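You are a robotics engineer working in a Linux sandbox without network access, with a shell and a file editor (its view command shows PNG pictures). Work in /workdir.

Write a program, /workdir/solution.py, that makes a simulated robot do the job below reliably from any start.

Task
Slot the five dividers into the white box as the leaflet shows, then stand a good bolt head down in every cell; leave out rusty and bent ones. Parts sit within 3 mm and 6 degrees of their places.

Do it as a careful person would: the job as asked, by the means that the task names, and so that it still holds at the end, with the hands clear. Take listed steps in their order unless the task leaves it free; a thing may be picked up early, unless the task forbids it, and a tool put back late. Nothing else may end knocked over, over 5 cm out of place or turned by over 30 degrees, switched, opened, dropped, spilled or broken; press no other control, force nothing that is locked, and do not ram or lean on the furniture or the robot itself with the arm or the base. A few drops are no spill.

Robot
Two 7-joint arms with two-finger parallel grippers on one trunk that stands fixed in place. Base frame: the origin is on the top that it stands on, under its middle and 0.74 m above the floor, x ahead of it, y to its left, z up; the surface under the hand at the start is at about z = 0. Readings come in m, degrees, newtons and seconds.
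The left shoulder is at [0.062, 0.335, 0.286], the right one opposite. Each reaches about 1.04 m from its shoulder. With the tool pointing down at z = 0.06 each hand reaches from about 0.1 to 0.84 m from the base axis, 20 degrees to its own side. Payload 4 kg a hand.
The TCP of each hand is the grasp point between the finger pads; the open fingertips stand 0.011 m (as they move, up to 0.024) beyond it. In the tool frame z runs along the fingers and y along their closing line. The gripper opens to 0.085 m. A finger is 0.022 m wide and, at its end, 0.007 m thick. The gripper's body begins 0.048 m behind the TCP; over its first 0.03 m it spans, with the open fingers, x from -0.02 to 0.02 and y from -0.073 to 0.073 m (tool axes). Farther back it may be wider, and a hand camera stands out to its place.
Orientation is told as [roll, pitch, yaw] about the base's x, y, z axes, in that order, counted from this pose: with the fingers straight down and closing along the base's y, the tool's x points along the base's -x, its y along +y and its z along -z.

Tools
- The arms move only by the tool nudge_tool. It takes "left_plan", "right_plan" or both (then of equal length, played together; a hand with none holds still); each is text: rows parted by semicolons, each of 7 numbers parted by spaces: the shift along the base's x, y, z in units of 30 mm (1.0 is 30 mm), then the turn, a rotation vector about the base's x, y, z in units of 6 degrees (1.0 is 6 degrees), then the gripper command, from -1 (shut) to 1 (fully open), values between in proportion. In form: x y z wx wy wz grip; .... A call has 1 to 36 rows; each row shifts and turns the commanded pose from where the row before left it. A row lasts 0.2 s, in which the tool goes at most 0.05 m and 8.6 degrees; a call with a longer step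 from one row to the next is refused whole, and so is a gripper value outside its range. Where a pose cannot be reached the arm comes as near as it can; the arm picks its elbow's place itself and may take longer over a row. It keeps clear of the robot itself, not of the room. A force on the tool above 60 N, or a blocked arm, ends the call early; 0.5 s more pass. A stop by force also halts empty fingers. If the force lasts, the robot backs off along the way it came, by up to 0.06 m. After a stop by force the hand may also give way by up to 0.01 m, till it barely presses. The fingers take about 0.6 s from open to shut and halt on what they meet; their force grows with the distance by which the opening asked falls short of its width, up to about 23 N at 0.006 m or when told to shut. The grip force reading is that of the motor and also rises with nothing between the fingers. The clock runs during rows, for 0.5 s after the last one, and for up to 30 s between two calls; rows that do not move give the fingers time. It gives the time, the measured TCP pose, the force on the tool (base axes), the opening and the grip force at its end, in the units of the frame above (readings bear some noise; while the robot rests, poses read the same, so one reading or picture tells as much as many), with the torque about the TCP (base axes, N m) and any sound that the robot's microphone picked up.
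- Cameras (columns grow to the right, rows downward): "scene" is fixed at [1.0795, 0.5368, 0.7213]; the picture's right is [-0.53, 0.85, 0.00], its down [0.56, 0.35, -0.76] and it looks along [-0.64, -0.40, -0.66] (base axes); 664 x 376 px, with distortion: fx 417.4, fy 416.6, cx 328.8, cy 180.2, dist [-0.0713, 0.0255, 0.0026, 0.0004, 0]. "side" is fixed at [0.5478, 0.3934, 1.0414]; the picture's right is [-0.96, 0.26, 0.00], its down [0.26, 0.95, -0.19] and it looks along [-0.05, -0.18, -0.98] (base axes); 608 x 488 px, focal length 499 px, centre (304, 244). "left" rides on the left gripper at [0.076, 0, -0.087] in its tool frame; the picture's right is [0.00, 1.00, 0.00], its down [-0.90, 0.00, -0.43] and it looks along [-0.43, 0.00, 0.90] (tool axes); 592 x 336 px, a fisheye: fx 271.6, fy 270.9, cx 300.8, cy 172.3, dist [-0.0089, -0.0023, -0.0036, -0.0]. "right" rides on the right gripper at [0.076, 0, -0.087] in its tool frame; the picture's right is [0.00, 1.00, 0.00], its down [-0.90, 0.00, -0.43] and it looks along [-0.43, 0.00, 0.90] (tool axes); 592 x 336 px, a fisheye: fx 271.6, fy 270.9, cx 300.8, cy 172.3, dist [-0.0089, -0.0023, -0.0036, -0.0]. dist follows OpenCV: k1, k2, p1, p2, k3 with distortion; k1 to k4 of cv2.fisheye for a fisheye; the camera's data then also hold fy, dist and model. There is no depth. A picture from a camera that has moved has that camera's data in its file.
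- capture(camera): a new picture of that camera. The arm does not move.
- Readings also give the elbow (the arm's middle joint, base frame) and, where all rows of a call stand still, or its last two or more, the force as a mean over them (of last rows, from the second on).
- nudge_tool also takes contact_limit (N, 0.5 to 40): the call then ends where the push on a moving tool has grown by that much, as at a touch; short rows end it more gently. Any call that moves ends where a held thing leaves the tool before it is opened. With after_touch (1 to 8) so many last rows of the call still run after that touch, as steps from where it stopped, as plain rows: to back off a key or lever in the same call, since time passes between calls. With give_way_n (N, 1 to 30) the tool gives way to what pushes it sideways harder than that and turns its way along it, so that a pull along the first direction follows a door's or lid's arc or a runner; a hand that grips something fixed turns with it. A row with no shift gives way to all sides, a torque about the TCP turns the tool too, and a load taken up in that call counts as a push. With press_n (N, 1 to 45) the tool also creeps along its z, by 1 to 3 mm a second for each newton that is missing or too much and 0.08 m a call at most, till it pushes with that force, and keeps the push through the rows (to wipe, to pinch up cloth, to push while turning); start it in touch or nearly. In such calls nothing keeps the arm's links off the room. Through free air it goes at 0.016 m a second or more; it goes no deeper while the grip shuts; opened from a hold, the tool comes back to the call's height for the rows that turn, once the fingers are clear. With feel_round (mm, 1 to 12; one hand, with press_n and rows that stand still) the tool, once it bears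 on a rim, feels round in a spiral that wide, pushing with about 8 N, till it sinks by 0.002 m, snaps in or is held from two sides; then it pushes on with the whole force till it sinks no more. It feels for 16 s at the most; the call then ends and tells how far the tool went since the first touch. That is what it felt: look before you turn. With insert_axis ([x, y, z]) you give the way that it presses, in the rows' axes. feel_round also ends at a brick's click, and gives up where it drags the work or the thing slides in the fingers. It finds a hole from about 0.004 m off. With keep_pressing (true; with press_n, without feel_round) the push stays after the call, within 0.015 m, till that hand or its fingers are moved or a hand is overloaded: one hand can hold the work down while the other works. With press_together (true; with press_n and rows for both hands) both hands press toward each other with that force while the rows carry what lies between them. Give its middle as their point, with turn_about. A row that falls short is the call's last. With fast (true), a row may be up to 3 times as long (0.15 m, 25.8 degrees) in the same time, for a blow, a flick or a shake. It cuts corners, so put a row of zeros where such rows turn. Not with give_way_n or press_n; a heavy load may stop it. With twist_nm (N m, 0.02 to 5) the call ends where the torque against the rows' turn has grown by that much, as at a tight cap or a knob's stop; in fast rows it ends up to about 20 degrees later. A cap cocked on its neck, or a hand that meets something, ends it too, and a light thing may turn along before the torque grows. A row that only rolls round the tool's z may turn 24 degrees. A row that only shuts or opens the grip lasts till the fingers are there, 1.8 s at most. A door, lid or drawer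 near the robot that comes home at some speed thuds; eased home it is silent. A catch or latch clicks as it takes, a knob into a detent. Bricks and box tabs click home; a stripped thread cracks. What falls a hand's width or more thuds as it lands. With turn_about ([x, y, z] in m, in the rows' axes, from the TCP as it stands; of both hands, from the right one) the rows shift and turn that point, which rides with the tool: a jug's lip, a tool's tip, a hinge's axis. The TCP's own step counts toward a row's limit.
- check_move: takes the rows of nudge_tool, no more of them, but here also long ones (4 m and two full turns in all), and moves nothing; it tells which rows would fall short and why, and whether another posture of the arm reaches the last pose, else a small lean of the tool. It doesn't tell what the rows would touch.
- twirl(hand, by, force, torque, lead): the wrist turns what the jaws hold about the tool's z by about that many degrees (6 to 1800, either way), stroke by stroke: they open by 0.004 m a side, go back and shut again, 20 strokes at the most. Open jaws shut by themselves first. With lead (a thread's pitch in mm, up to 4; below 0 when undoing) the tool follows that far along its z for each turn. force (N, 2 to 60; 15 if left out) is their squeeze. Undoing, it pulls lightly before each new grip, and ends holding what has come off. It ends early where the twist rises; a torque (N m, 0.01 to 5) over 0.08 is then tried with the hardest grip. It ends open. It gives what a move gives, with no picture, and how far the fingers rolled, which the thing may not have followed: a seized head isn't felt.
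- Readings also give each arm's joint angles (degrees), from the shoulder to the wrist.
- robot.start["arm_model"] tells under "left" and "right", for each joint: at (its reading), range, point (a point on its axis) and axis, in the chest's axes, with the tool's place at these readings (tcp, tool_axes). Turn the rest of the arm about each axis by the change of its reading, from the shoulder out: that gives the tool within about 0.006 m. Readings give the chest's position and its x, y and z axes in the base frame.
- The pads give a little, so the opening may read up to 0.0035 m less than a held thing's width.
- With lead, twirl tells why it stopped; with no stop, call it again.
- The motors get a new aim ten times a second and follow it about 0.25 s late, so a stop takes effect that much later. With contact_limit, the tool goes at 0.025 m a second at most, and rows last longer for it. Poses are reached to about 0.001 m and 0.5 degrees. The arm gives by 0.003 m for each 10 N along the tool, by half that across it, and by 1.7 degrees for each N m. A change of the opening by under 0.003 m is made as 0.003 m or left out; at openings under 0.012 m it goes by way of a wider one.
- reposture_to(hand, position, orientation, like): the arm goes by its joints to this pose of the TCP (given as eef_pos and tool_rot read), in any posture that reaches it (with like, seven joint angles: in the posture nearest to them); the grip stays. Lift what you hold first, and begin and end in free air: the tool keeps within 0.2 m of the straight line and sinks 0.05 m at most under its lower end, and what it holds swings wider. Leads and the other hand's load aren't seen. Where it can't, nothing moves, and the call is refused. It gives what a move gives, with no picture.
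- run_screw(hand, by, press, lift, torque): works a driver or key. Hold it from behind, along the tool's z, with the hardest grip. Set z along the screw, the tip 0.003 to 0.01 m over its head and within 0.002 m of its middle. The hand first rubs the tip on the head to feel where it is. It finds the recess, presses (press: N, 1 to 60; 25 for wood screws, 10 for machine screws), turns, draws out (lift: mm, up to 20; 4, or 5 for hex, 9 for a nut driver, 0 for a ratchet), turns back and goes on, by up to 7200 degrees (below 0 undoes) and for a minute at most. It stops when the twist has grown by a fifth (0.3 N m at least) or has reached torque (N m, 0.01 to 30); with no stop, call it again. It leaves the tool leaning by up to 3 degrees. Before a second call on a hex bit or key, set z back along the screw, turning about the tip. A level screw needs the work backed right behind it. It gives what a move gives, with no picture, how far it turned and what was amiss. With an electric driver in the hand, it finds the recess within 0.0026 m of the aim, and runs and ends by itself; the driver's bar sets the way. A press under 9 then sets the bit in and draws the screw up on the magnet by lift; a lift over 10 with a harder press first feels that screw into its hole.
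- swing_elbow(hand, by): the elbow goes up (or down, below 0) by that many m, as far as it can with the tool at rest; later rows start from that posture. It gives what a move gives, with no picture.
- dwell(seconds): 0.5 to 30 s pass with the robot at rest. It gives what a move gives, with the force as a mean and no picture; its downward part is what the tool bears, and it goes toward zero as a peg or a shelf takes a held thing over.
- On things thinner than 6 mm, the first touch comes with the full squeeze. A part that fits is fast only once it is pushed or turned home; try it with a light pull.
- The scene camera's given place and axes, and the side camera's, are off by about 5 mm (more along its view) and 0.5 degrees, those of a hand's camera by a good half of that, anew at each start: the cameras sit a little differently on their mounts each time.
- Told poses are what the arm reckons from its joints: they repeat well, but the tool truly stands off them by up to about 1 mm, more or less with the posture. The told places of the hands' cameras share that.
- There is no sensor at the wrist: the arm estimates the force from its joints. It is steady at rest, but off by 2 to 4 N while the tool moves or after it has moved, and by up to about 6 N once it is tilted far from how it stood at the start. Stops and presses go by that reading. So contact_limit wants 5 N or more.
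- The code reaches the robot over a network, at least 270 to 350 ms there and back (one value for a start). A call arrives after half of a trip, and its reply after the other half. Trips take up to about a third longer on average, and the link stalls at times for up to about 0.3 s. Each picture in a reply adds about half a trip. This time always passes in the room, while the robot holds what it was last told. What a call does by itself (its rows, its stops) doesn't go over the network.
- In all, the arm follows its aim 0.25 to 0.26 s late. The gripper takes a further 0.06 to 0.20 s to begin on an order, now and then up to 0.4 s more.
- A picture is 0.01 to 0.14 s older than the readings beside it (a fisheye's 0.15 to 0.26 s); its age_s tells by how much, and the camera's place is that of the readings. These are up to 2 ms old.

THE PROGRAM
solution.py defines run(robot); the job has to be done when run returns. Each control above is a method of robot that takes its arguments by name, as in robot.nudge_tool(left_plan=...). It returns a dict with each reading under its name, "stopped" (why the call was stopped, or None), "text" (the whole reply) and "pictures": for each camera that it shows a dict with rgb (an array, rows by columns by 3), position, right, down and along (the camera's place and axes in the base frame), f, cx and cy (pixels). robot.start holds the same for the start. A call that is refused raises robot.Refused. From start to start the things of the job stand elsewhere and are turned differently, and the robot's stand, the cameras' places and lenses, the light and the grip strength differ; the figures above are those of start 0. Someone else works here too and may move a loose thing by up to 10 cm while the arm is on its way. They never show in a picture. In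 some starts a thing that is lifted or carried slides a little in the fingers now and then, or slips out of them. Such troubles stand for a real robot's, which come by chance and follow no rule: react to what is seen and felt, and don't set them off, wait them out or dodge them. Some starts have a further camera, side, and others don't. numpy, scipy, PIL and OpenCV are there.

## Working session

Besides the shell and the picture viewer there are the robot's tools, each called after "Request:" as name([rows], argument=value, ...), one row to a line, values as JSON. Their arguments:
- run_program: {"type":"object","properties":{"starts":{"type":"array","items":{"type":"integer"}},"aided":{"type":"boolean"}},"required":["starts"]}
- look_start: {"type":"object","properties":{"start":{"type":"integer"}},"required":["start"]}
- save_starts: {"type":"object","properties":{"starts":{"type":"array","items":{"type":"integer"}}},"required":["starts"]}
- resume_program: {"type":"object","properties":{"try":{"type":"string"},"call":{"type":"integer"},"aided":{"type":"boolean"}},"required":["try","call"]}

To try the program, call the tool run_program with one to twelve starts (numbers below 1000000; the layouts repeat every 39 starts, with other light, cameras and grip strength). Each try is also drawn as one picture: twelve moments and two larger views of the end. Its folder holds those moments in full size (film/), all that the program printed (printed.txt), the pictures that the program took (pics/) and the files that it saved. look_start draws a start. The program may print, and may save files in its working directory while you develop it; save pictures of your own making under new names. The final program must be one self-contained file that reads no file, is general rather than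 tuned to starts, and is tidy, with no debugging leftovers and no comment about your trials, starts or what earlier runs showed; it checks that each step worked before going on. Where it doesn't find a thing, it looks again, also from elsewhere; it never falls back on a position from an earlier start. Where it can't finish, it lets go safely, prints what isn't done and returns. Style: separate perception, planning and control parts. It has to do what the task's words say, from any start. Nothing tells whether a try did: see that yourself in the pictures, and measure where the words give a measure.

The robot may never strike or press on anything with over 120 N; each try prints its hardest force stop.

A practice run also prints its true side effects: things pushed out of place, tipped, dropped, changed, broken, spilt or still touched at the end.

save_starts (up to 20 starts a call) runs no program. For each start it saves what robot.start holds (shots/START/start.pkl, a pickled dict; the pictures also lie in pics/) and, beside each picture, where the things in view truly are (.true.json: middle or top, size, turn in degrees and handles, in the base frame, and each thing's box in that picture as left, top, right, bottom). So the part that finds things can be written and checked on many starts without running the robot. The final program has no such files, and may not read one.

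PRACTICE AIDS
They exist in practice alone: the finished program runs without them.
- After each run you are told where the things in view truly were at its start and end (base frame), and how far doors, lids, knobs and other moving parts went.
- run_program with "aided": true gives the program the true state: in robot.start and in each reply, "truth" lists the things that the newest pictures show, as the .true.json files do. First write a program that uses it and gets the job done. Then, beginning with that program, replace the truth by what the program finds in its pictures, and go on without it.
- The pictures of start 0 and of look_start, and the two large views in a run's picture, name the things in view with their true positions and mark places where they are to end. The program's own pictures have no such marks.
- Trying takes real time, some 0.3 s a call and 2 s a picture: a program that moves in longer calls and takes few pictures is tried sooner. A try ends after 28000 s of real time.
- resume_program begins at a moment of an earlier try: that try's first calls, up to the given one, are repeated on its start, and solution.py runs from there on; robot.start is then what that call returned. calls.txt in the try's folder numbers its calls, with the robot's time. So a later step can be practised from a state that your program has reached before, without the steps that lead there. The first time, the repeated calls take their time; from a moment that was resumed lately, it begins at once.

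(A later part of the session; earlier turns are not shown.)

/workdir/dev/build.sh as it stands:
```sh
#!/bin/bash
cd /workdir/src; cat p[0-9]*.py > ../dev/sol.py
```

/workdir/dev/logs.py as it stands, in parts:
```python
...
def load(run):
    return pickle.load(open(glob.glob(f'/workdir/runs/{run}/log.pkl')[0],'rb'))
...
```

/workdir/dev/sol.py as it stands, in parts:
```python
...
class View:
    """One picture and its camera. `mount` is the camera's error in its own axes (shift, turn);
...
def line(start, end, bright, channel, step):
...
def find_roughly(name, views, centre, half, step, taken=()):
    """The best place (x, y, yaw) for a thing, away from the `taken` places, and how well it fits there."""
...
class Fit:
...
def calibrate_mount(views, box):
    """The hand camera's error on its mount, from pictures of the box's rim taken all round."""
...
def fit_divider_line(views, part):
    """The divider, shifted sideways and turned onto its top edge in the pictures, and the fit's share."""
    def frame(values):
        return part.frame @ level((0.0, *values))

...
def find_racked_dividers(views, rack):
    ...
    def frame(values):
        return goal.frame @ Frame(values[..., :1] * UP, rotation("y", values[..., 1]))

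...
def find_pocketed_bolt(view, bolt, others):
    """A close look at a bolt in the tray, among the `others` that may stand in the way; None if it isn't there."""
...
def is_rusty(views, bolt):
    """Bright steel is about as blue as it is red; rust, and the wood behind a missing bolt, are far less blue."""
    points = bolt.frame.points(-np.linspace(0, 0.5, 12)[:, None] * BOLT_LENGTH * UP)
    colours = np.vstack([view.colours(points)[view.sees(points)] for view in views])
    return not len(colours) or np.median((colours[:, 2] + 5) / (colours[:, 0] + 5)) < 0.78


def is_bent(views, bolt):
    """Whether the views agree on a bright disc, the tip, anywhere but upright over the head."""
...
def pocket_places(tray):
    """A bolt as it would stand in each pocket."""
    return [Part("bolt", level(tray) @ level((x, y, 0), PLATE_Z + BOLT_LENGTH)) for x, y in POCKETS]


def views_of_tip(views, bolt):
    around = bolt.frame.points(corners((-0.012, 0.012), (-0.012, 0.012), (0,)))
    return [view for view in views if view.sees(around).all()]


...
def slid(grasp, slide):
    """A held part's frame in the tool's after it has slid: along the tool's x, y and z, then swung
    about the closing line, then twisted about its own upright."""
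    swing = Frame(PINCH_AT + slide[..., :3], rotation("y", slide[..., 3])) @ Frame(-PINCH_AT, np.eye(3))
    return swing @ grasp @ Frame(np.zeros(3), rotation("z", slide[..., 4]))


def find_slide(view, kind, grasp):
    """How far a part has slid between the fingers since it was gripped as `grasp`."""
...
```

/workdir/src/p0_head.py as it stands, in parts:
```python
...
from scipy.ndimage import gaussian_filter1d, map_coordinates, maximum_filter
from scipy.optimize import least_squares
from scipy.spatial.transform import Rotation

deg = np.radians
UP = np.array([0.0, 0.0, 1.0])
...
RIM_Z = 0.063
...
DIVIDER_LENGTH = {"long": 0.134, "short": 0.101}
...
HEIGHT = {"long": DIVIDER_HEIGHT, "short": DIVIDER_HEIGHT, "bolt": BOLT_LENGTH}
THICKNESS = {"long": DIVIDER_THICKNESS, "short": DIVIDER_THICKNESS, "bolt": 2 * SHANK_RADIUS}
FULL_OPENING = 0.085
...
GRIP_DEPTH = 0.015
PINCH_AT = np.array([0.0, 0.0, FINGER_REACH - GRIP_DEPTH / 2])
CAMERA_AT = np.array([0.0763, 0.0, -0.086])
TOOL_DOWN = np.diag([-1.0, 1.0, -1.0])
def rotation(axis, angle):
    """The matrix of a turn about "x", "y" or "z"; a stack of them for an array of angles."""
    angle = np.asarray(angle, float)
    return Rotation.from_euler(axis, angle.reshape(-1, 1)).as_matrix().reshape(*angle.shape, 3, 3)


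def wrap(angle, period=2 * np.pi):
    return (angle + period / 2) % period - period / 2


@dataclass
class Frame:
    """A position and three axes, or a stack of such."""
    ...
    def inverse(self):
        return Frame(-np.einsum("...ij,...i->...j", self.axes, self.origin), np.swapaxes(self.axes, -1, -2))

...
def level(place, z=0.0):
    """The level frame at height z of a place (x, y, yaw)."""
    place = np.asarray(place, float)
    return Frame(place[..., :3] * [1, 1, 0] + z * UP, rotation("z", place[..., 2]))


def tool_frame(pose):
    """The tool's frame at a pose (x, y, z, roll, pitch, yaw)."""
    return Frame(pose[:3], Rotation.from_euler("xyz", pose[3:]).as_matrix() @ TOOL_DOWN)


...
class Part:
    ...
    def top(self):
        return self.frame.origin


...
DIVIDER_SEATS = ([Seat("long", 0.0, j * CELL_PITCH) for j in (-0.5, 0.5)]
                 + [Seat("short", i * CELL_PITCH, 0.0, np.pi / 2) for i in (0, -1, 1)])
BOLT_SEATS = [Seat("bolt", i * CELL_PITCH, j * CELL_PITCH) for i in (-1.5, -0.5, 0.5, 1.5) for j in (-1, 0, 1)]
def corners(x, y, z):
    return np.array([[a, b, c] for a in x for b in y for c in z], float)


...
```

View /workdir/start0/pics/000_scene.png

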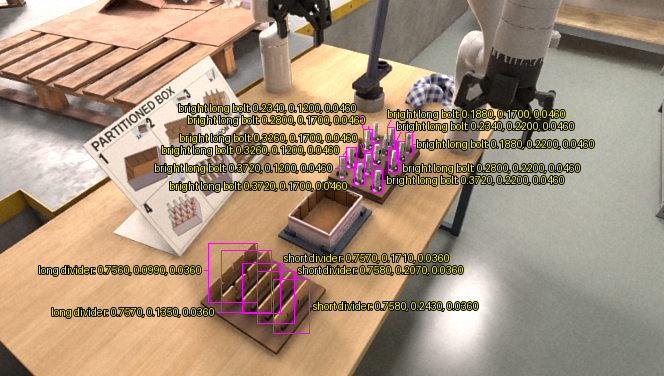

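```bash
cd /workdir; ls runs/007_start1 runs/007_start1/film; head -c 5000 runs/007_start1/log.txt; cat dev/cam.py dev/truth.py dev/m.py; cat dev/t19.py; nproc; free -g
```

```text
runs/007_start1:
calls.txt
film
film.png
log.pkl
log.txt
pics
printed.txt
solution.py

runs/007_start1/film:
00_0s.png
01_31s.png
02_60s.png
03_84s.png
04_108s.png
05_137s.png
06_171s.png
07_220s.png
08_270s.png
09_338s.png
10_420s.png
11_517s.png
right cal [ 0.5198  0.0249  1.5776 -0.0034  0.0011  0.0009 -0.0057 -0.0013  0.0007] [1. 1.]
rack [ 0.5189 -0.1958  1.7806] [0.8455 0.    ]
[Part(kind='short', pose=array([ 0.58860433, -0.17986359,  1.77938815]), top=0.06), Part(kind='short', pose=array([ 0.55361033, -0.18735812,  1.77952344]), top=0.06), Part(kind='short', pose=array([ 0.51886447, -0.19533874,  1.77951875]), top=0.06), Part(kind='long', pose=array([ 0.48367159, -0.20234427,  1.78029706]), top=0.06), Part(kind='long', pose=array([ 0.44844875, -0.20984028,  1.77960757]), top=0.06)]
('long', 0, -0.0165, 0, 0.062) right 0.0 0.1903
 seen ('short', array([-3.8, 18.6, -0. ])) call 19
 at [-0.6  0.4  0.7  0.   0.  -0.2] [-0.2  0.8 -0.5]
 grip 0.0031 25.0 [-1.3  0.7 -0.3] [-0.3  0.4  0.6  0.1  0.  -0.2]
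 up 0.0027 [-0.6  0.5 -0.5]
 box [-0.0835 -0.2392 -0.0168] [1. 1.] [78 56] w 0.0027 call 26
 over [-0.4 -0.   0.4 -0.1  0.   0.2] [-0.4 -0.   0.4 -0.1  0.   0.2] [ 0.8  0.4 -1. ]
 down [-0.2  0.1  0.4 -0.2  0.   0.2] [-0.1  0.7 -0.4] 0.0027
 open 0.0139 [-0.2  0.5 -0.5]
('long', 0, 0.0165, 0, 0.062) right 0.0 0.1554
 seen ('short', array([-4. , 19.1,  0.1])) call 33
 at [-0.8  0.3  0.   0.2 -0.1 -0.1] [-0.9  0.  -1.2]
 grip 0.0027 24.6 [-1.1 -0.3 -0.9] [-0.7  0.3 -0.2  0.2 -0.1 -0.1]
 up 0.0027 [ 0.4  0.9 -0.6]
 box [ 0.7777 -0.0242  0.1853] [1. 1.] [80 58] w 0.0027 call 39
 over [-0.8 -0.1  0.3 -0.1 -0.4 -0. ] [-0.3  0.4 -0.2  0.1  0.1 -0. ] [-0.4  1.4 -1.3]
 down [-0.2  0.1 -0.4  0.1  0.1 -0. ] [-0.3  1.3 -0.3] 0.0027
 open 0.0139 [-0.1  1.1 -0.4]
('short', 0, 0, 1.5707963267948966, 0.062) right 0.0 0.1377
 seen ('short', array([0.1, 3.9, 0.4])) call 47
 at [-0.8 -0.2 -0.6  0.1  0.2  0.1] [0.1 1.2 1.6]
 grip 0.0027 24.0 [0.2 1.1 1.8] [-0.9 -0.2 -0.9  0.1  0.2  0.1]
 up 0.0027 [-0.6 -0.3 -0.3]
 box [-0.6165 -0.1034  0.1023] [1. 1.] [80 50] w 0.0027 call 54
 over [-0.6  0.5  0.3 -0.2  0.  -0. ] [ 0.2  0.2 -0.2  0.3 -0.2 -0. ] [-0.4  1.3 -0.4]
 down [-0.6  0.2 -0.3  0.3  0.1  0.1] [1.3 1.2 2. ] 0.0027
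 open 0.0139 [ 0.6  2.  -0.5]
('short', -0.033, 0, 1.5707963267948966, 0.062) right 0.0 0.1716
 seen ('short', array([-0.1,  3.4, -0.1])) call 63
 at [ 0.2  0.2  0.8  0.2  0.1 -0. ] [-0.2  0.3 -0.6]
 grip 0.0027 23.9 [ 0.2  0.4 -0.4] [ 0.   0.1  0.7  0.2  0.1 -0. ]
 up 0.0027 [ 0.5  0.9 -1.3]
 box [-1.0217 -0.2189 -0.2778] [1. 1.] [82 52] w 0.0027 call 70
 over [ 0.6 -0.3  0.8  0.   0.   0.2] [ 0.4 -0.3  0.5  0.   0.   0.2] [-0.4  0.4 -1.3]
 down [-0.5 -0.3 -0.2  0.   0.   0.2] [2.1 1.  0. ] 0.0027
 open 0.0139 [0.7 0.7 0.1]
('short', 0.033, 0, 1.5707963267948966, 0.062) right 0.0 0.2051
 seen ('short', array([-1. ,  3.9,  0.2])) call 78
 at [ 0.1  0.2  0.8  0.3 -0.1 -0. ] [-0.1  1.3 -1.2]
 grip 0.0027 24.2 [-0.3  1.1 -1.2] [ 0.1  0.2  0.8  0.3 -0.1 -0. ]
 up 0.0027 [0.  1.1 1.3]
 box [0.3317 0.3012 0.0558] [1. 1.] [82 52] w 0.0027 call 84
 over [-0.6  1.2  0.2  0.   0.   0. ] [-0.  -0.4  0.8  0.   0.   0. ] [ 0.2  1.3 -0.8]
 down [-0.5 -0.3  0.4  0.   0.   0. ] [ 0.9  0.8 -1.2] 0.0027
 open 0.0139 [ 0.3  0.6 -1.1]
left cal [ 0.5193  0.0249  1.5768 -0.0014  0.0021 -0.0032  0.0049  0.003   0.0006] [0.9688 1.    ]
tray [0.5205 0.2695 1.5718] [0.4444 0.     0.6972]
good 12
('bolt', -0.0495, 0.033, 0, 0.082) left 0.1884
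 seen [-0.1341  0.4387] -12.9356 [ 0.3137 -0.0109] [0.9167 0.9286 1.    ] call 107
 at [-0.9 -0.2  0.5 -0.2 -0.1 -0.2] [-0.5  1.1  1.2]
 grip 0.0116 29.2 [-0.3  0.4  1.9] [-1.  -0.1  0.3  0.3 -0.2 -0.2]
STOP stopped in row 7 (left hand): the held thing left the tool; the commanded pose is now the measured one [ 0.5211  0.178   0.1683 -0.0052  0.0052  2.9182] [-0.4  0.1  0.8] 0.0 call 112
 up 0.0 [-0.4  0.1  0.8]
EMPTY
('bolt', -0.0495, -0.033, 0, 0.082) left 0.194
 seen [-0.0317  0.6729] 18.5013 [ 0.3552 -0.0882] [0.9444 0.9286 1.    ] call 118
 at [ 0.6 -0.  -0.1 -0.1  0.2 -0. ] [-1.4 -0.1  1.6]
 grip 0.0116 28.5 [-1.4  0.   1.6] [ 0.8 -0.1  0.1 -0.1  0.2 -0. ]
 up 0.0116 [-1.  -0.1 -0.4]
 box [-0.7156 -0.6264  0.1348] [0.9577 1.    ] [71 42] w 0.0116 call 124
 over [ 0.7 -0.  -0.2  0.1  0.1  0.1] [-0.6 -0.6 -0.7 -0.1 -0.3  0.1] [-0.9 -1.2 -0.5]
 down [-0.  -0.3  0.1 -0.1 -0.3  0.1] [ 0.3  0.7 -0.2] 0.0116
 open 0.0224 [0.3 0.7 0.6]
('bolt', -0.0495, 0, 0, 0.082) left 0.1439
 seen [-0.0433  0.5004] -11.7217 [ 0.2532 -0.0426] [0.9167 0.9286 1.    ] call 134
 at [-0.4 -0.4  0.2 -0.1 -0.2 -0.1] [-1.4 -0.1  2. ]
 grip 0.0116 29.1 [-1.3 -0.1  2.2] [-0.4 -0.4 -0.1 -0.1 -0.2 -0.1]
 up 0.0116 [-1.1  0.  -1.2]
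 box [ 0.2677  0.2374 -0.2568] [0.79   0.9552] [100  67] w 0.0116 call 141
 over [-0.3  0.1 -0.3 -0.1  0.  -0.1] [-0.3  0.1 -0.3 -0.1  0.  -0.1] [ 0.7 -0.1  3.1]
 down [-0.1 -0.5 -0.3 -0.1  0.  -0.1] [-0.8  0.4  1.6] 0.0116
 open 0.0224 [-0.9  0.3  2.3]
('bolt', -0.0165, 0.033, 0, 0.082) left 0.2004
 seen [-0.2674  0.7027] 9.9982 [ 0.1576 -0.029 ] [0.9167 0.9286 0.5556] call 148
 at [ 0.4 -0.2 -1.  -0.1  0.   0.1] [0.2 0.5 2.8]
 grip 0.0116 28.8 [0.3 0.6 2.8] [ 0.2 -0.2 -1.4 -0.1  0.   0.1]
 up 0.0116 [-0.2  0.7 -0.2]
 box [0.8595 0.5687 0.2242import numpy as np, json, cv2, pickle
from scipy.spatial.transform import Rotation as Rot
def loadpic(path):
    d=json.load(open(path.replace('.png','.json')))
    d['rgb']=cv2.imread(path)[:,:,::-1].copy()
    return d
class Cam:
    def __init__(s,p,corr=None):
        s.p=p; s.rgb=p['rgb']; s.C=np.array(p['position'],float)
        R=np.array([p['right'],p['down'],p['along']],float).T
        U,_,V=np.linalg.svd(R); s.R=U@V
        if corr is not None:
            s.C=s.C+s.R@corr[:3]; s.R=s.R@Rot.from_rotvec(corr[3:]).as_matrix()
        s.f=np.array([p['f'],p.get('fy',p['f'])]); s.c=np.array([p['cx'],p['cy']])
        s.model=p.get('model'); s.k=np.array(p.get('dist',[0]*5),float)
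    def proj(s,X):
        q=(np.asarray(X,float)-s.C)@s.R
        x,y,z=q[...,0],q[...,1],q[...,2]
        if s.model=='fisheye':
            r=np.hypot(x,y)+1e-12; t=np.arctan2(r,z); t2=t*t; k=s.k
            g=t*(1+t2*(k[0]+t2*(k[1]+t2*(k[2]+t2*k[3]))))/r
            u,v=x*g,y*g
        else:
            x=x/z;y=y/z;r2=x*x+y*y;k=s.k
            g=1+r2*(k[0]+r2*(k[1]+r2*k[4]))
            u=x*g+2*k[2]*x*y+k[3]*(r2+2*x*x); v=y*g+k[2]*(r2+2*y*y)+2*k[3]*x*y
        return np.stack([u,v],-1)*s.f+s.c
    def ray(s,uv):
        m=(np.asarray(uv,float)-s.c)/s.f
        if s.model=='fisheye':
            rd=np.linalg.norm(m,axis=-1,keepdims=True)+1e-12;t=rd.copy();k=s.k
            for _ in range(10):
                t2=t*t;t=rd/(1+t2*(k[0]+t2*(k[1]+t2*(k[2]+t2*k[3]))))
            q=np.concatenate([m/rd*np.sin(t),np.cos(t)],-1)
        else:
            K=np.array([[s.f[0],0,s.c[0]],[0,s.f[1],s.c[1]],[0,0,1]])
            m=cv2.undistortPoints(np.asarray(uv,float).reshape(-1,1,2),K,s.k).reshape(m.shape)
            q=np.concatenate([m,np.ones_like(m[...,:1])],-1)
        return q@s.R.T
    def onz(s,uv,z):
        d=s.ray(uv); return s.C+d*((z-s.C[2])/d[...,2:3])
    def plane(s,o,a,b,na,nb,res,interp=cv2.INTER_CUBIC):
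        i,j=np.meshgrid((np.arange(na)-(na-1)/2)*res,(np.arange(nb)-(nb-1)/2)*res)
        X=np.array(o)+i[...,None]*np.array(a)+j[...,None]*np.array(b)
        uv=s.proj(X).astype(np.float32)
        return cv2.remap(s.rgb,uv[...,0],uv[...,1],interp)
def grid(im,res,step=0.01):
    im=im.copy();h,w=im.shape[:2]
    for k in range(-40,41):
        u=int(round((w-1)/2+k*step/res));v=int(round((h-1)/2+k*step/res))
        if 0<=u<w:
            cv2.line(im,(u,0),(u,10),(0,255,0));cv2.putText(im,str(int(round(k*step*1000))),(u-10,22),0,0.35,(0,255,0))
        if 0<=v<h:
            cv2.line(im,(0,v),(10,v),(0,255,0));cv2.putText(im,str(int(round(-k*step*1000))),(12,v+4),0,0.35,(0,255,0))
        for l in range(-40,41):
            v=int(round((h-1)/2+l*step/res))
            if 0<=u<w and 0<=v<h: cv2.circle(im,(u,v),1,(0,255,255),-1)
    return im
def save(name,ims,cols=None):
    if not isinstance(ims,list): ims=[ims]
    cols=cols or len(ims)
    ims=[np.dstack([i]*3) if i.ndim==2 else i for i in ims]
    H=max(i.shape[0] for i in ims);W=max(i.shape[1] for i in ims)
    ims=[cv2.copyMakeBorder(np.ascontiguousarray(i),0,H-i.shape[0],0,W-i.shape[1],0) for i in ims]
    while len(ims)%cols: ims.append(ims[0]*0)
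    cv2.imwrite('/workdir/view/'+name,np.vstack([np.hstack(ims[i:i+cols]) for i in range(0,len(ims),cols)])[:,:,::-1])
import json,glob,pickle,numpy as np
from scipy.spatial.transform import Rotation
def truth(s):
    th={}
    for f in glob.glob(f'/workdir/shots/{s}/pics/*.true.json'):
        for t in json.load(open(f))['things']: th[(t['name'],tuple(t['centre']))]=t
    dv=[t for t in th.values() if 'divider' in t['name']]; bo=[t for t in th.values() if 'bolt' in t['name']]
    return dv,bo
def startviews(S,s):
    d=pickle.load(open(f'/workdir/shots/{s}/start.pkl','rb')); out={}
    for c,p in d['pictures'].items():
        out[c]=S.View(p,None,S.tool_frame(np.r_[d[c+'_eef_pos'],np.radians(d[c+'_tool_rot'])]),d[c+'_grip_width']) if c in('left','right') else S.View(p)
    return out
import sys,cv2,numpy as np
# usage: m.py out scale cols files...
out,sc,cols=sys.argv[1],float(sys.argv[2]),int(sys.argv[3])
ims=[]
for f in sys.argv[4:]:
    im=cv2.imread(f); im=cv2.resize(im,None,fx=sc,fy=sc,interpolation=cv2.INTER_CUBIC if sc>1 else cv2.INTER_AREA)
    cv2.putText(im,f.split('/')[-1],(5,18),0,0.6,(0,255,0),2); ims.append(im)
H=max(i.shape[0] for i in ims);W=max(i.shape[1] for i in ims)
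ims=[cv2.copyMakeBorder(i,0,H-i.shape[0],0,W-i.shape[1],0) for i in ims]
while len(ims)%cols: ims.append(ims[0]*0)
cv2.imwrite(out,np.vstack([np.hstack(ims[i:i+cols]) for i in range(0,len(ims),cols)]))
from logs import *
import time
np.set_printoptions(precision=1,suppress=True,linewidth=200)
H=pickle.load(open('H.pkl','rb')); U=np.array([1e3,1e3,1e3,57.3,57.3]); R={}
t0=time.time()
for run,i,kind,s,m in H:
    v=view(s,m); pose=s[3]
    if s[4]<0.001: continue
    pitch=np.radians(5*round(np.degrees(pose[4])/5))
    part=S.Part(kind,S.level((0,0,0),0.1)); g=S.tool_frame(S.gripping_pose(part,pitch,np.pi)).inverse()@part.frame
    if kind!='bolt': g=S.slid(g,np.array([0,0,0.001,0,0]))
    R.setdefault((run,kind=='bolt'),[]).append(S.find_slide(v,kind,g)*U)
for k,r in R.items():
    r=np.array(r); print(k,' '.join(str(x[[0,2,3]]) for x in r) if not k[1] else '\n'+str(r.T))
print(time.time()-t0)
2
               total        used        free      shared  buff/cache   available
Mem:               3           0           3           0           0           3
Swap:              0           0           0
```

```bash
cd /workdir/src; cp -r /workdir/src /workdir/dev/src_old2
python - <<'E'
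import re
s=open('p0_head.py').read()
s=s.replace("from scipy.optimize import least_squares\n","")
s=s.replace('''@dataclass
class Part:''','''@dataclass(eq=False)
class Part:''')
open('p0_head.py','w').write(s)
E
cat > p4_plan.py <<'E'
# ======================================================================================
# Planning
# ======================================================================================

HIGH_Z = 0.38
CARRY_Z = {"long": 0.085, "short": 0.085, "bolt": 0.102}
WRIST_TO_TCP = 0.31
WRIST_RANGE = (0.262, 0.714)
PITCHES = deg([0, 5, -5, 10, -10, 15, -15, 20, -20, 25, -25, 30, -30])
CHANGE_OF_ARMS = deg(4)


def raised(pose, height):
    return pose + [0, 0, height, 0, 0, 0]


def glide(start, end, step):
    """Poses, one a row, that lead from start to end and ease in and out."""
    change = end - start
    rows = max(np.linalg.norm(change[:3]) / step, np.abs(change[3:]).sum() / deg(8))
    weights = np.ones(max(1, int(np.ceil(rows - 0.01))))
    if rows > 1.5:
        weights = np.r_[0.5, weights[1:], 0.5]
    return [start + share * change for share in np.cumsum(weights) / weights.sum()]


def grasp_for(kind, pitch):
    """A part's frame in the tool's when it is held by its top, the hand leaning by `pitch` about its closing
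    line. The fingers close on a divider's faces, and on a bolt's shank in line with its head."""
    hand = rotation("z", np.pi / 2 if kind == "bolt" else 0.0) @ rotation("y", pitch) @ TOOL_DOWN
    return Frame(PINCH_AT, np.eye(3)) @ Frame(-GRIP_DEPTH / 2 * UP, hand).inverse()


def holding_pose(part, grasp, near_yaw):
    """The pose of a hand that holds a part as `grasp`; of the two ways round, the one near `near_yaw`."""
    poses = []
    for flip in (0.0, np.pi):
        tool = part.frame @ level((0, 0, flip)) @ grasp.inverse()
        roll, pitch, yaw = Rotation.from_matrix(tool.axes @ TOOL_DOWN).as_euler("xyz")
        poses.append(np.r_[tool.origin, roll, pitch, near_yaw + wrap(yaw - near_yaw)])
    return min(poses, key=lambda pose: abs(pose[5] - near_yaw))


def carry_lift(part):
    """How far a part has to rise to pass over everything in the row."""
    return max(CARRY_Z[part.kind] - (part.top[2] - HEIGHT[part.kind]), 0.02)


def misfit(part, goal):
    """How far a part is from its goal: its worst point's distance, and the angle."""
    relative = goal.frame.inverse() @ part.frame
    relative = relative @ level((0, 0, wrap(relative.yaw, np.pi) - relative.yaw))
    half = DIVIDER_LENGTH.get(part.kind, 0.0) / 2
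    points = corners((-half, half), (0,), (0, -HEIGHT[part.kind]))
    return (np.linalg.norm(relative.points(points) - points, axis=1).max(),
            Rotation.from_matrix(relative.axes).magnitude())


class Reach:
    """Where an arm can hold its hand with the fingers pointing more or less down."""

    def __init__(self, shoulder):
        self.shoulder = shoulder

    def bearing(self, point):
        return np.arctan2(point[1] - self.shoulder[1], point[0] - self.shoulder[0])

    def easy_yaw(self, point, yaw=None):
        """The yaw with the wrist in the middle of its range, or the one in line with `yaw` nearest to it."""
        middle = self.bearing(point) - np.pi
        return middle if yaw is None else middle + wrap(yaw - middle, np.pi)

    def margin(self, pose):
        distance = np.linalg.norm(tool_frame(pose).points(-WRIST_TO_TCP * UP) - self.shoulder)
        return min(distance - WRIST_RANGE[0], WRIST_RANGE[1] - distance)

    def nearest(self, pose):
        """The pose, shifted toward or away from the shoulder as far as it takes to reach it."""
        outward = np.r_[rotation("z", self.bearing(pose))[:, 0], 0, 0, 0]
        shifts = sorted(np.arange(-0.5, 0.3, 0.005), key=abs)
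        return next((pose + s * outward for s in shifts if self.margin(pose + s * outward) >= 0), pose)

    def rest(self):
        point = self.shoulder + [0.32, 0.06 * np.sign(self.shoulder[1]), 0.0]
        return np.array([point[0], point[1], HIGH_Z, 0, 0, self.easy_yaw(point)])

    def hold(self, part, grasp):
        """The pose that holds a part where it is, and by what margin the arm reaches it and can lift from it."""
        easy = self.easy_yaw(part.top)
        poses = [holding_pose(part, grasp, easy + turn) for turn in deg([0, -35, 35])]
        margins = [min(self.margin(pose), self.margin(raised(pose, carry_lift(part)))) for pose in poses]
        best = np.argmax(np.minimum(margins, 0))
        return poses[best], margins[best]

    def best_grasp(self, *parts):
        """The most upright grasp with which the arm reaches a part in all the given places, and its cost."""
        options = []
        for pitch in PITCHES:
            grasp = grasp_for(parts[0].kind, pitch)
            shortfall = -min(self.hold(part, grasp)[1] for part in parts)
            if shortfall <= 0:
                return grasp, abs(pitch)
            options.append((grasp, 1 + 100 * shortfall + abs(pitch)))
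        return min(options, key=lambda option: option[1])


def viewpoint(point, yaw, height, slant=deg(16)):
    """The pose whose camera sees a point from `height` above it, `slant` off the vertical."""
    pose = np.array([0, 0, 0, 0, 0, yaw], float)
    camera = point + height * (UP - np.tan(slant) * rotation("z", yaw)[:, 0])
    pose[:3] = camera - tool_frame(pose).points(CAMERA_AT)
    return pose


def plan_transfer(reaches, at_work, parts, goals):
    """Which arm (by its reach) should bring which part to which goal next, and with what grasp.
    An arm first takes what is easy for it and hard for the other one."""
    options = []
    for reach, other in (reaches, reaches[::-1]):
        def hardship(part):
            return reach.best_grasp(part)[1], other.hold(part, grasp_for(part.kind, 0.0))[1]

        part, goal = min(parts, key=hardship), min(goals, key=hardship)
        grasp, cost = reach.best_grasp(part, goal)
        options.append((cost + CHANGE_OF_ARMS * (reach is not at_work), reach, part, goal, grasp))
    return min(options, key=lambda option: option[0])[1:]


E
cat > p5_arm.py <<'E'
# ======================================================================================
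# Control: one arm
# ======================================================================================

class Trouble(Exception):
    """A step did not work."""


class Arm:
    """Moves one hand through poses (x, y, z, roll, pitch, yaw) and takes its pictures."""

    def __init__(self, robot, name):
        self.robot, self.name = robot, name
        model = robot.start["arm_model"][name]
        self.reach = Reach(np.add(robot.start["chest position"], model["point"][1]))
        self.sense = np.sign(model["axis"][0][2])
        self.reading = robot.start
        self.aim = self.pose
        self.opening = FULL_OPENING
        self.mount = None

    @property
    def pose(self):
        return np.r_[self.reading[self.name + "_eef_pos"], deg(self.reading[self.name + "_tool_rot"])]

    @property
    def width(self):
        return self.reading[self.name + "_grip_width"]

    def holds(self, kind):
        return self.opening == 0 and abs(self.width - THICKNESS[kind]) < 0.0017

    def view_of(self, picture):
        return View(picture, self.mount, tool_frame(self.pose), self.width)

    def look(self):
        return self.view_of(self.robot.capture(camera=self.name)["pictures"][self.name])

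    def _row(self, start, end):
        spin = Rotation.from_matrix(tool_frame(end).axes @ tool_frame(start).axes.T).as_rotvec(degrees=True)
        numbers = [*(end[:3] - start[:3]) / 0.03, *spin / 6, 2 * self.opening / FULL_OPENING - 1]
        return " ".join(f"{n:.4f}" for n in numbers)

    def _send(self, rows, **options):
        for first in range(0, len(rows), 36):
            plan = {self.name + "_plan": ";".join(rows[first:first + 36])}
            self.reading = self.robot.nudge_tool(**plan, **options)
            if self.reading["stopped"]:
                break
        return self.reading["stopped"]

    def _rebase(self):
        """Take the measured pose as the one that the next rows start from."""
        self.aim = self.aim - self.miss(self.aim)

    def miss(self, target):
        difference = target - self.pose
        return np.r_[difference[:3], wrap(difference[3:])]

    def move(self, *targets, step=0.04, rest=1, opening=None, **options):
        """Go through the targets. Gives why the arm stopped early, or None."""
        if opening is not None:
            self.opening = opening
        poses = [self.aim]
        for target in targets:
            poses += glide(poses[-1], np.array(target, float), step)
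        poses += [poses[-1]] * rest
        stopped = self._send([self._row(a, b) for a, b in zip(poses, poses[1:])], **options)
        self.aim = poses[-1]
        miss = self.miss(self.aim)
        if stopped or np.linalg.norm(miss[:3]) > 0.004 or np.abs(miss[3:]).max() > deg(2):
            self.aim = min(poses, key=lambda pose: np.linalg.norm(self.miss(pose) * [1, 1, 1, 0.1, 0.1, 0.1]))
            self._rebase()
        return stopped

    def go(self, *targets, **options):
        """A move through free air, which nothing should stop."""
        stopped = self.move(*targets, **options)
        if stopped:
            raise Trouble(stopped)

    def feel(self, target):
        """Go slowly toward the target until something is in the way. Gives the height that is left."""
        self.move(target, step=0.01, contact_limit=10)
        return -self.miss(target)[2]

    def settle(self):
        """Take out what friction leaves between the aim and the measured pose."""
        for _ in range(3):
            miss = self.miss(self.aim)
            if np.linalg.norm(miss[:2]) < 0.0006 and np.abs(miss[3:]).max() < deg(0.45):
                return
            stopped = self._send([self._row(self.aim - 0.7 * miss, self.aim), self._row(self.aim, self.aim)])
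            if stopped:
                self._rebase()
                raise Trouble(stopped)

    def grip(self, opening):
        self.opening = opening
        if self._send([self._row(self.aim, self.aim)] * 2):
            self._rebase()

    def rise(self, z):
        """Straight up to the height z, if the hand is lower."""
        if self.aim[2] < z:
            self.move(raised(self.aim, z - self.aim[2]), step=0.02, rest=0)

    def park(self):
        self.move(self.reach.nearest(raised(self.aim, HIGH_Z - self.aim[2])), self.reach.rest())

    def unfold(self):
        """Go to the resting pose with the elbow up and the wrist in the middle of its range."""
        self.rise(HIGH_Z)
        rest = self.reach.rest()
        like = [self.sense * np.degrees(self.reach.bearing(rest)), 10, 0, 85, 0, 85, 0]
        self.reading = self.robot.reposture_to(hand=self.name, position=rest[:3].tolist(),
                                               orientation=np.degrees(wrap(rest[3:])).tolist(), like=like)
        self.aim = rest
        self._rebase()


E
cat > p6_job.py <<'E'
# ======================================================================================
# Control: looking round the workplace
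# ======================================================================================

WORKTOP = ((0.5, 0.0), (0.4, 0.45))
FITS = {"box": fit_box, "rack": fit_rack, "tray": fit_tray}
LEAST_SHARE = {"box": 0.7, "rack": 0.5, "tray": 0.45}
SURVEY_HEIGHT = {"box": 0.2, "rack": 0.19, "tray": 0.25}
CLEAR_Z = 0.135


class Workplace:
    """Knows where the box, the rack and the tray stand. One arm at a time works over them."""

    def __init__(self, robot):
        self.robot = robot
        self.arms = [Arm(robot, name) for name in ("left", "right")]
        self.arm = None
        self.places = {}
        self.measured = set()

    def middle(self, name):
        return np.r_[self.places[name][:2], RIM_Z]

    def get_ready(self):
        pictures = self.robot.start["pictures"]
        views = [View(pictures["scene"])] + [arm.view_of(pictures[arm.name]) for arm in self.arms]
        for name in ("box", "tray", "rack"):
            self.places[name] = find_roughly(name, views, *WORKTOP, 0.003, list(self.places.values()))[0]
        for arm in self.arms:
            arm.unfold()

    def use(self, arm):
        if arm is not self.arm:
            if self.arm:
                self.arm.park()
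            self.arm, box = arm, self.middle("box")
            arm.go(arm.reach.nearest(np.r_[box[:2], HIGH_Z, 0, 0, arm.reach.easy_yaw(box)]), rest=0)
        if arm.mount is None:
            self.calibrate()

    def look_from(self, pose):
        self.arm.go(self.arm.reach.nearest(pose), rest=2, opening=self.arm.opening and FULL_OPENING)
        return self.arm.look()

    def viewpoints(self, arm, point, yaw, height):
        """Two viewpoints, a quarter turn apart."""
        yaws = [arm.reach.easy_yaw(point, yaw + turn) for turn in (0, np.pi / 2)]
        return [viewpoint(point, y, height, deg(18)) for y in sorted(yaws, key=lambda y: abs(y - arm.aim[5]))]

    def look_round(self, point, yaw, height):
        return [self.look_from(pose) for pose in self.viewpoints(self.arm, point, yaw, height)]

    def search(self, name):
        """Look for a thing all over the worktop again, with the fixed camera and from high above."""
        print(f"Looking again for the {name}.")
        last = self.places[name]
        views = self.look_round(self.middle(name), last[2], 0.4)
        views.append(View(self.robot.capture(camera="scene")["pictures"]["scene"]))
        place = find_roughly(name, views, *WORKTOP, 0.003, [self.places[n] for n in self.measured - {name}])[0]
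        self.places[name] = np.r_[place[:2], last[2] + wrap(place[2] - last[2], np.pi)]

    def accept(self, name, fit):
        if fit.share >= LEAST_SHARE[name]:
            self.places[name] = fit.values[:3]
            self.measured.add(name)
        return fit.share >= LEAST_SHARE[name]

    def calibrate(self):
        for _ in range(3):
            box = self.middle("box")
            views = [self.look_from(viewpoint(box, self.arm.reach.easy_yaw(box) + deg(turn), height))
                     for turn, height in ((-110, 0.18), (-40, 0.25), (40, 0.16), (110, 0.2))]
            fit = calibrate_mount(views, self.places["box"])
            if self.accept("box", fit):
                self.arm.mount = fit.values[3:]
                return
            self.search("box")
        raise Trouble("the box is not to be found")

    def measure(self, name):
        """Find a thing's exact place, wherever it has gone. Gives the views that show it."""
        for _ in range(3):
            views = self.look_round(self.middle(name), self.places[name][2], SURVEY_HEIGHT[name])
            if self.accept(name, FITS[name](views, self.places[name], (16, 10, 5, 2))):
                return views
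            self.search(name)
        raise Trouble(f"the {name} is not to be found")

    def confirm(self, name, view):
        """Whether a picture shows a thing about where it was; if so, its place is brought up to date."""
        return self.accept(name, FITS[name]([view], self.places[name], (6, 3, 2)))

    def look_at_box(self, pose_for):
        """A picture from `pose_for(box)` that shows the box where it is thought to be."""
        for _ in range(3):
            self.arm.go(self.arm.reach.nearest(pose_for(self.places["box"])), rest=2)
            view = self.arm.look()
            if self.confirm("box", view):
                return view
            self.measure("box")
        raise Trouble("the box does not stay where it is")

    def survey(self, holder):
        """The dividers in the rack, or the good bolts in the tray."""
        def shortfall(arm):
            poses = self.viewpoints(arm, self.middle(holder), self.places[holder][2], SURVEY_HEIGHT[holder])
            return max(0, *(-arm.reach.margin(pose) for pose in poses)) + 0.015 * (arm is not self.arm)

        self.use(min(self.arms, key=shortfall))
        views = self.measure(holder)
        if holder == "rack":
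            return find_racked_dividers(views, self.places["rack"])
        bolts = []
        for bolt in pocket_places(self.places["tray"]):
            if len(views_of_tip(views, bolt)) < 2:
                views += self.look_round(bolt.top, bolt.frame.yaw + np.pi / 4, 0.2)
            seen = views_of_tip(views, bolt)
            if seen and not is_rusty(seen, bolt) and not is_bent(seen, bolt):
                bolts.append(bolt)
        return bolts

    def inspect(self, seat):
        """The part that is in a seat, or None."""
        def pose_for(box):
            goal = seat.goal(box)
            yaw = self.arm.reach.easy_yaw(goal.top, goal.frame.yaw + np.pi / 2)
            return viewpoint(goal.top, yaw, *((0.14, deg(8)) if seat.kind == "bolt" else (0.16, deg(26))))

        view = self.look_at_box(pose_for)
        return (find_seated_bolt if seat.kind == "bolt" else find_seated_divider)(view, seat.goal(self.places["box"]))


# ======================================================================================
# Control: the job
# ======================================================================================

HOLDER = {"long": "rack", "short": "rack", "bolt": "tray"}
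GRIP_OPENING = {"long": 0.025, "short": 0.025, "bolt": 0.03}
RELEASE_OPENING = {"long": 0.014, "short": 0.014, "bolt": 0.022}
WELL_SEATED = (0.0022, deg(4))
MOST_FAILURES = 6


class Job:
    def __init__(self, robot):
        self.robot = robot
        self.work = Workplace(robot)
        self.stock = {}
        self.filled = set()

    @property
    def arm(self):
        return self.work.arm

    def goal(self, seat):
        return seat.goal(self.work.places["box"])

    def do(self):
        self.work.get_ready()
        for kind in ("long", "short", "bolt"):
            self.fill_all([seat for seat in DIVIDER_SEATS + BOLT_SEATS if seat.kind == kind])

    def fill_all(self, seats):
        failures = 0
        while empty := [seat for seat in seats if seat not in self.filled]:
            try:
                self.fill_next(empty)
                failures = 0
            except Trouble as trouble:
                print("Trouble:", trouble)
                self.stock.clear()
                failures += 1
                if failures == MOST_FAILURES:
                    raise
                self.arm.rise(CLEAR_Z)

    def parts(self, kind):
        holder = HOLDER[kind]
        if not any(part.kind == kind for part in self.stock.get(holder, [])):
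            self.stock[holder] = self.work.survey(holder)
        return [part for part in self.stock[holder] if part.kind == kind]

    def plan(self, parts, seats):
        goals = {self.goal(seat): seat for seat in seats}
        reaches = [arm.reach for arm in self.work.arms]
        reach, part, goal, grasp = plan_transfer(reaches, self.arm.reach, parts, list(goals))
        self.work.use(self.work.arms[reaches.index(reach)])
        return part, goals[goal], grasp

    def fill_next(self, seats):
        kind = seats[0].kind
        parts = self.parts(kind)
        if not parts:
            raise Trouble(f"no part is left for the {seats[0]}")
        part, seat, grasp = self.plan(parts, seats)
        self.stock[HOLDER[kind]].remove(part)
        part = self.approach(part, grasp)
        for _ in range(4):
            self.take(part, grasp)
            self.put(seat, grasp)
            part = self.work.inspect(seat)
            if part is None:
                raise Trouble(f"the {seat} is not in its seat")
            if np.less_equal(misfit(part, self.goal(seat)), WELL_SEATED).all():
                self.filled.add(seat)
                return
            print(f"The {seat} sits badly; setting it again.")
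            grasp = self.arm.reach.best_grasp(part)[0]
            self.arm.go(raised(self.arm.reach.hold(part, grasp)[0], 0.04), opening=RELEASE_OPENING[kind])
        raise Trouble(f"the {seat} does not stay in its place")

    def approach(self, part, grasp):
        """Hover over a part in its holder and see where exactly it is."""
        pose = self.arm.reach.hold(part, grasp)[0]
        self.arm.go(raised(pose, 0.04 if part.kind == "bolt" else 0.075), rest=2, opening=GRIP_OPENING[part.kind])
        view = self.arm.look()
        if part.kind == "bolt":
            found = find_pocketed_bolt(view, part, self.stock["tray"])
        else:
            rack = level(self.work.places["rack"])
            found = self.work.confirm("rack", view)
            if found:
                shift = level(self.work.places["rack"]) @ rack.inverse()
                for other in self.stock["rack"] + [part]:
                    other.frame = shift @ other.frame
                found, share = fit_divider_line([view], part)
                found = found if share > 0.4 else None
        if not found:
            raise Trouble(f"a part is no longer where it was in the {HOLDER[part.kind]}")
        return found

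    def take(self, part, grasp):
        pose = holding_pose(part, grasp, self.arm.aim[5])
        self.arm.go(raised(pose, 0.02))
        self.arm.settle()
        if self.arm.feel(pose) > 0.003:
            raise Trouble("the fingers met something on their way down")
        self.arm.grip(0)
        if not self.arm.holds(part.kind):
            self.arm.grip(GRIP_OPENING[part.kind])
            raise Trouble("the fingers did not close on the part")
        self.arm.go(raised(pose, 0.02), raised(pose, carry_lift(part)), step=0.02, rest=0)

    def put(self, seat, grasp):
        def hover(box):
            return raised(self.arm.reach.hold(seat.goal(box), grasp)[0], carry_lift(seat.goal(box)))

        for _ in range(4):
            view = self.work.look_at_box(hover)
            if not self.arm.holds(seat.kind):
                raise Trouble("the part has left the fingers")
            held = slid(grasp, find_slide(view, seat.kind, grasp))
            pose = holding_pose(self.goal(seat), held, self.arm.aim[5])
            self.arm.go(raised(pose, 0.056), step=0.02)
            self.arm.settle()
            left = self.arm.feel(raised(pose, -0.001))
            if not self.arm.holds(seat.kind):
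                raise Trouble("the part has left the fingers")
            if left < 0.022:
                self.arm.grip(RELEASE_OPENING[seat.kind])
                self.arm.rise(CLEAR_Z)
                return
            print(f"The {seat} caught on its way in; trying again.")
            self.arm.rise(pose[2] + 0.06)
        raise Trouble(f"the {seat} does not go in")

    def finish(self):
        if self.arm:
            self.arm.rise(CLEAR_Z)
            self.arm.park()
        for seat in DIVIDER_SEATS + BOLT_SEATS:
            if seat not in self.filled:
                print("Not done:", seat)
        if len(self.filled) == len(DIVIDER_SEATS + BOLT_SEATS):
            print("All five dividers and twelve bolts are in place.")


def run(robot):
    job = Job(robot)
    try:
        job.do()
    except (Trouble, robot.Refused) as trouble:
        print("Giving up:", trouble)
    job.finish()
E
cd ../dev; ./build.sh; python -c "import sol"; python - <<'E'
import pickle,logs
L=logs.load('007_start1')
for i,(n,k,r) in enumerate(L[:135]):
    if n=='capture': print(i,k['camera'],end='; ')
E
```

```text
7 right; 9 right; 11 right; 13 right; 15 right; 17 right; 19 right; 26 right; 31 right; 33 right; 39 right; 45 right; 47 right; 54 right; 61 right; 63 right; 70 right; 76 right; 78 right; 84 right; 90 right; 95 left; 97 left; 99 left; 101 left; 103 left; 105 left; 107 left; 113 left; 114 scene; 116 left; 118 left; 124 left; 132 left; 134 left; 
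```

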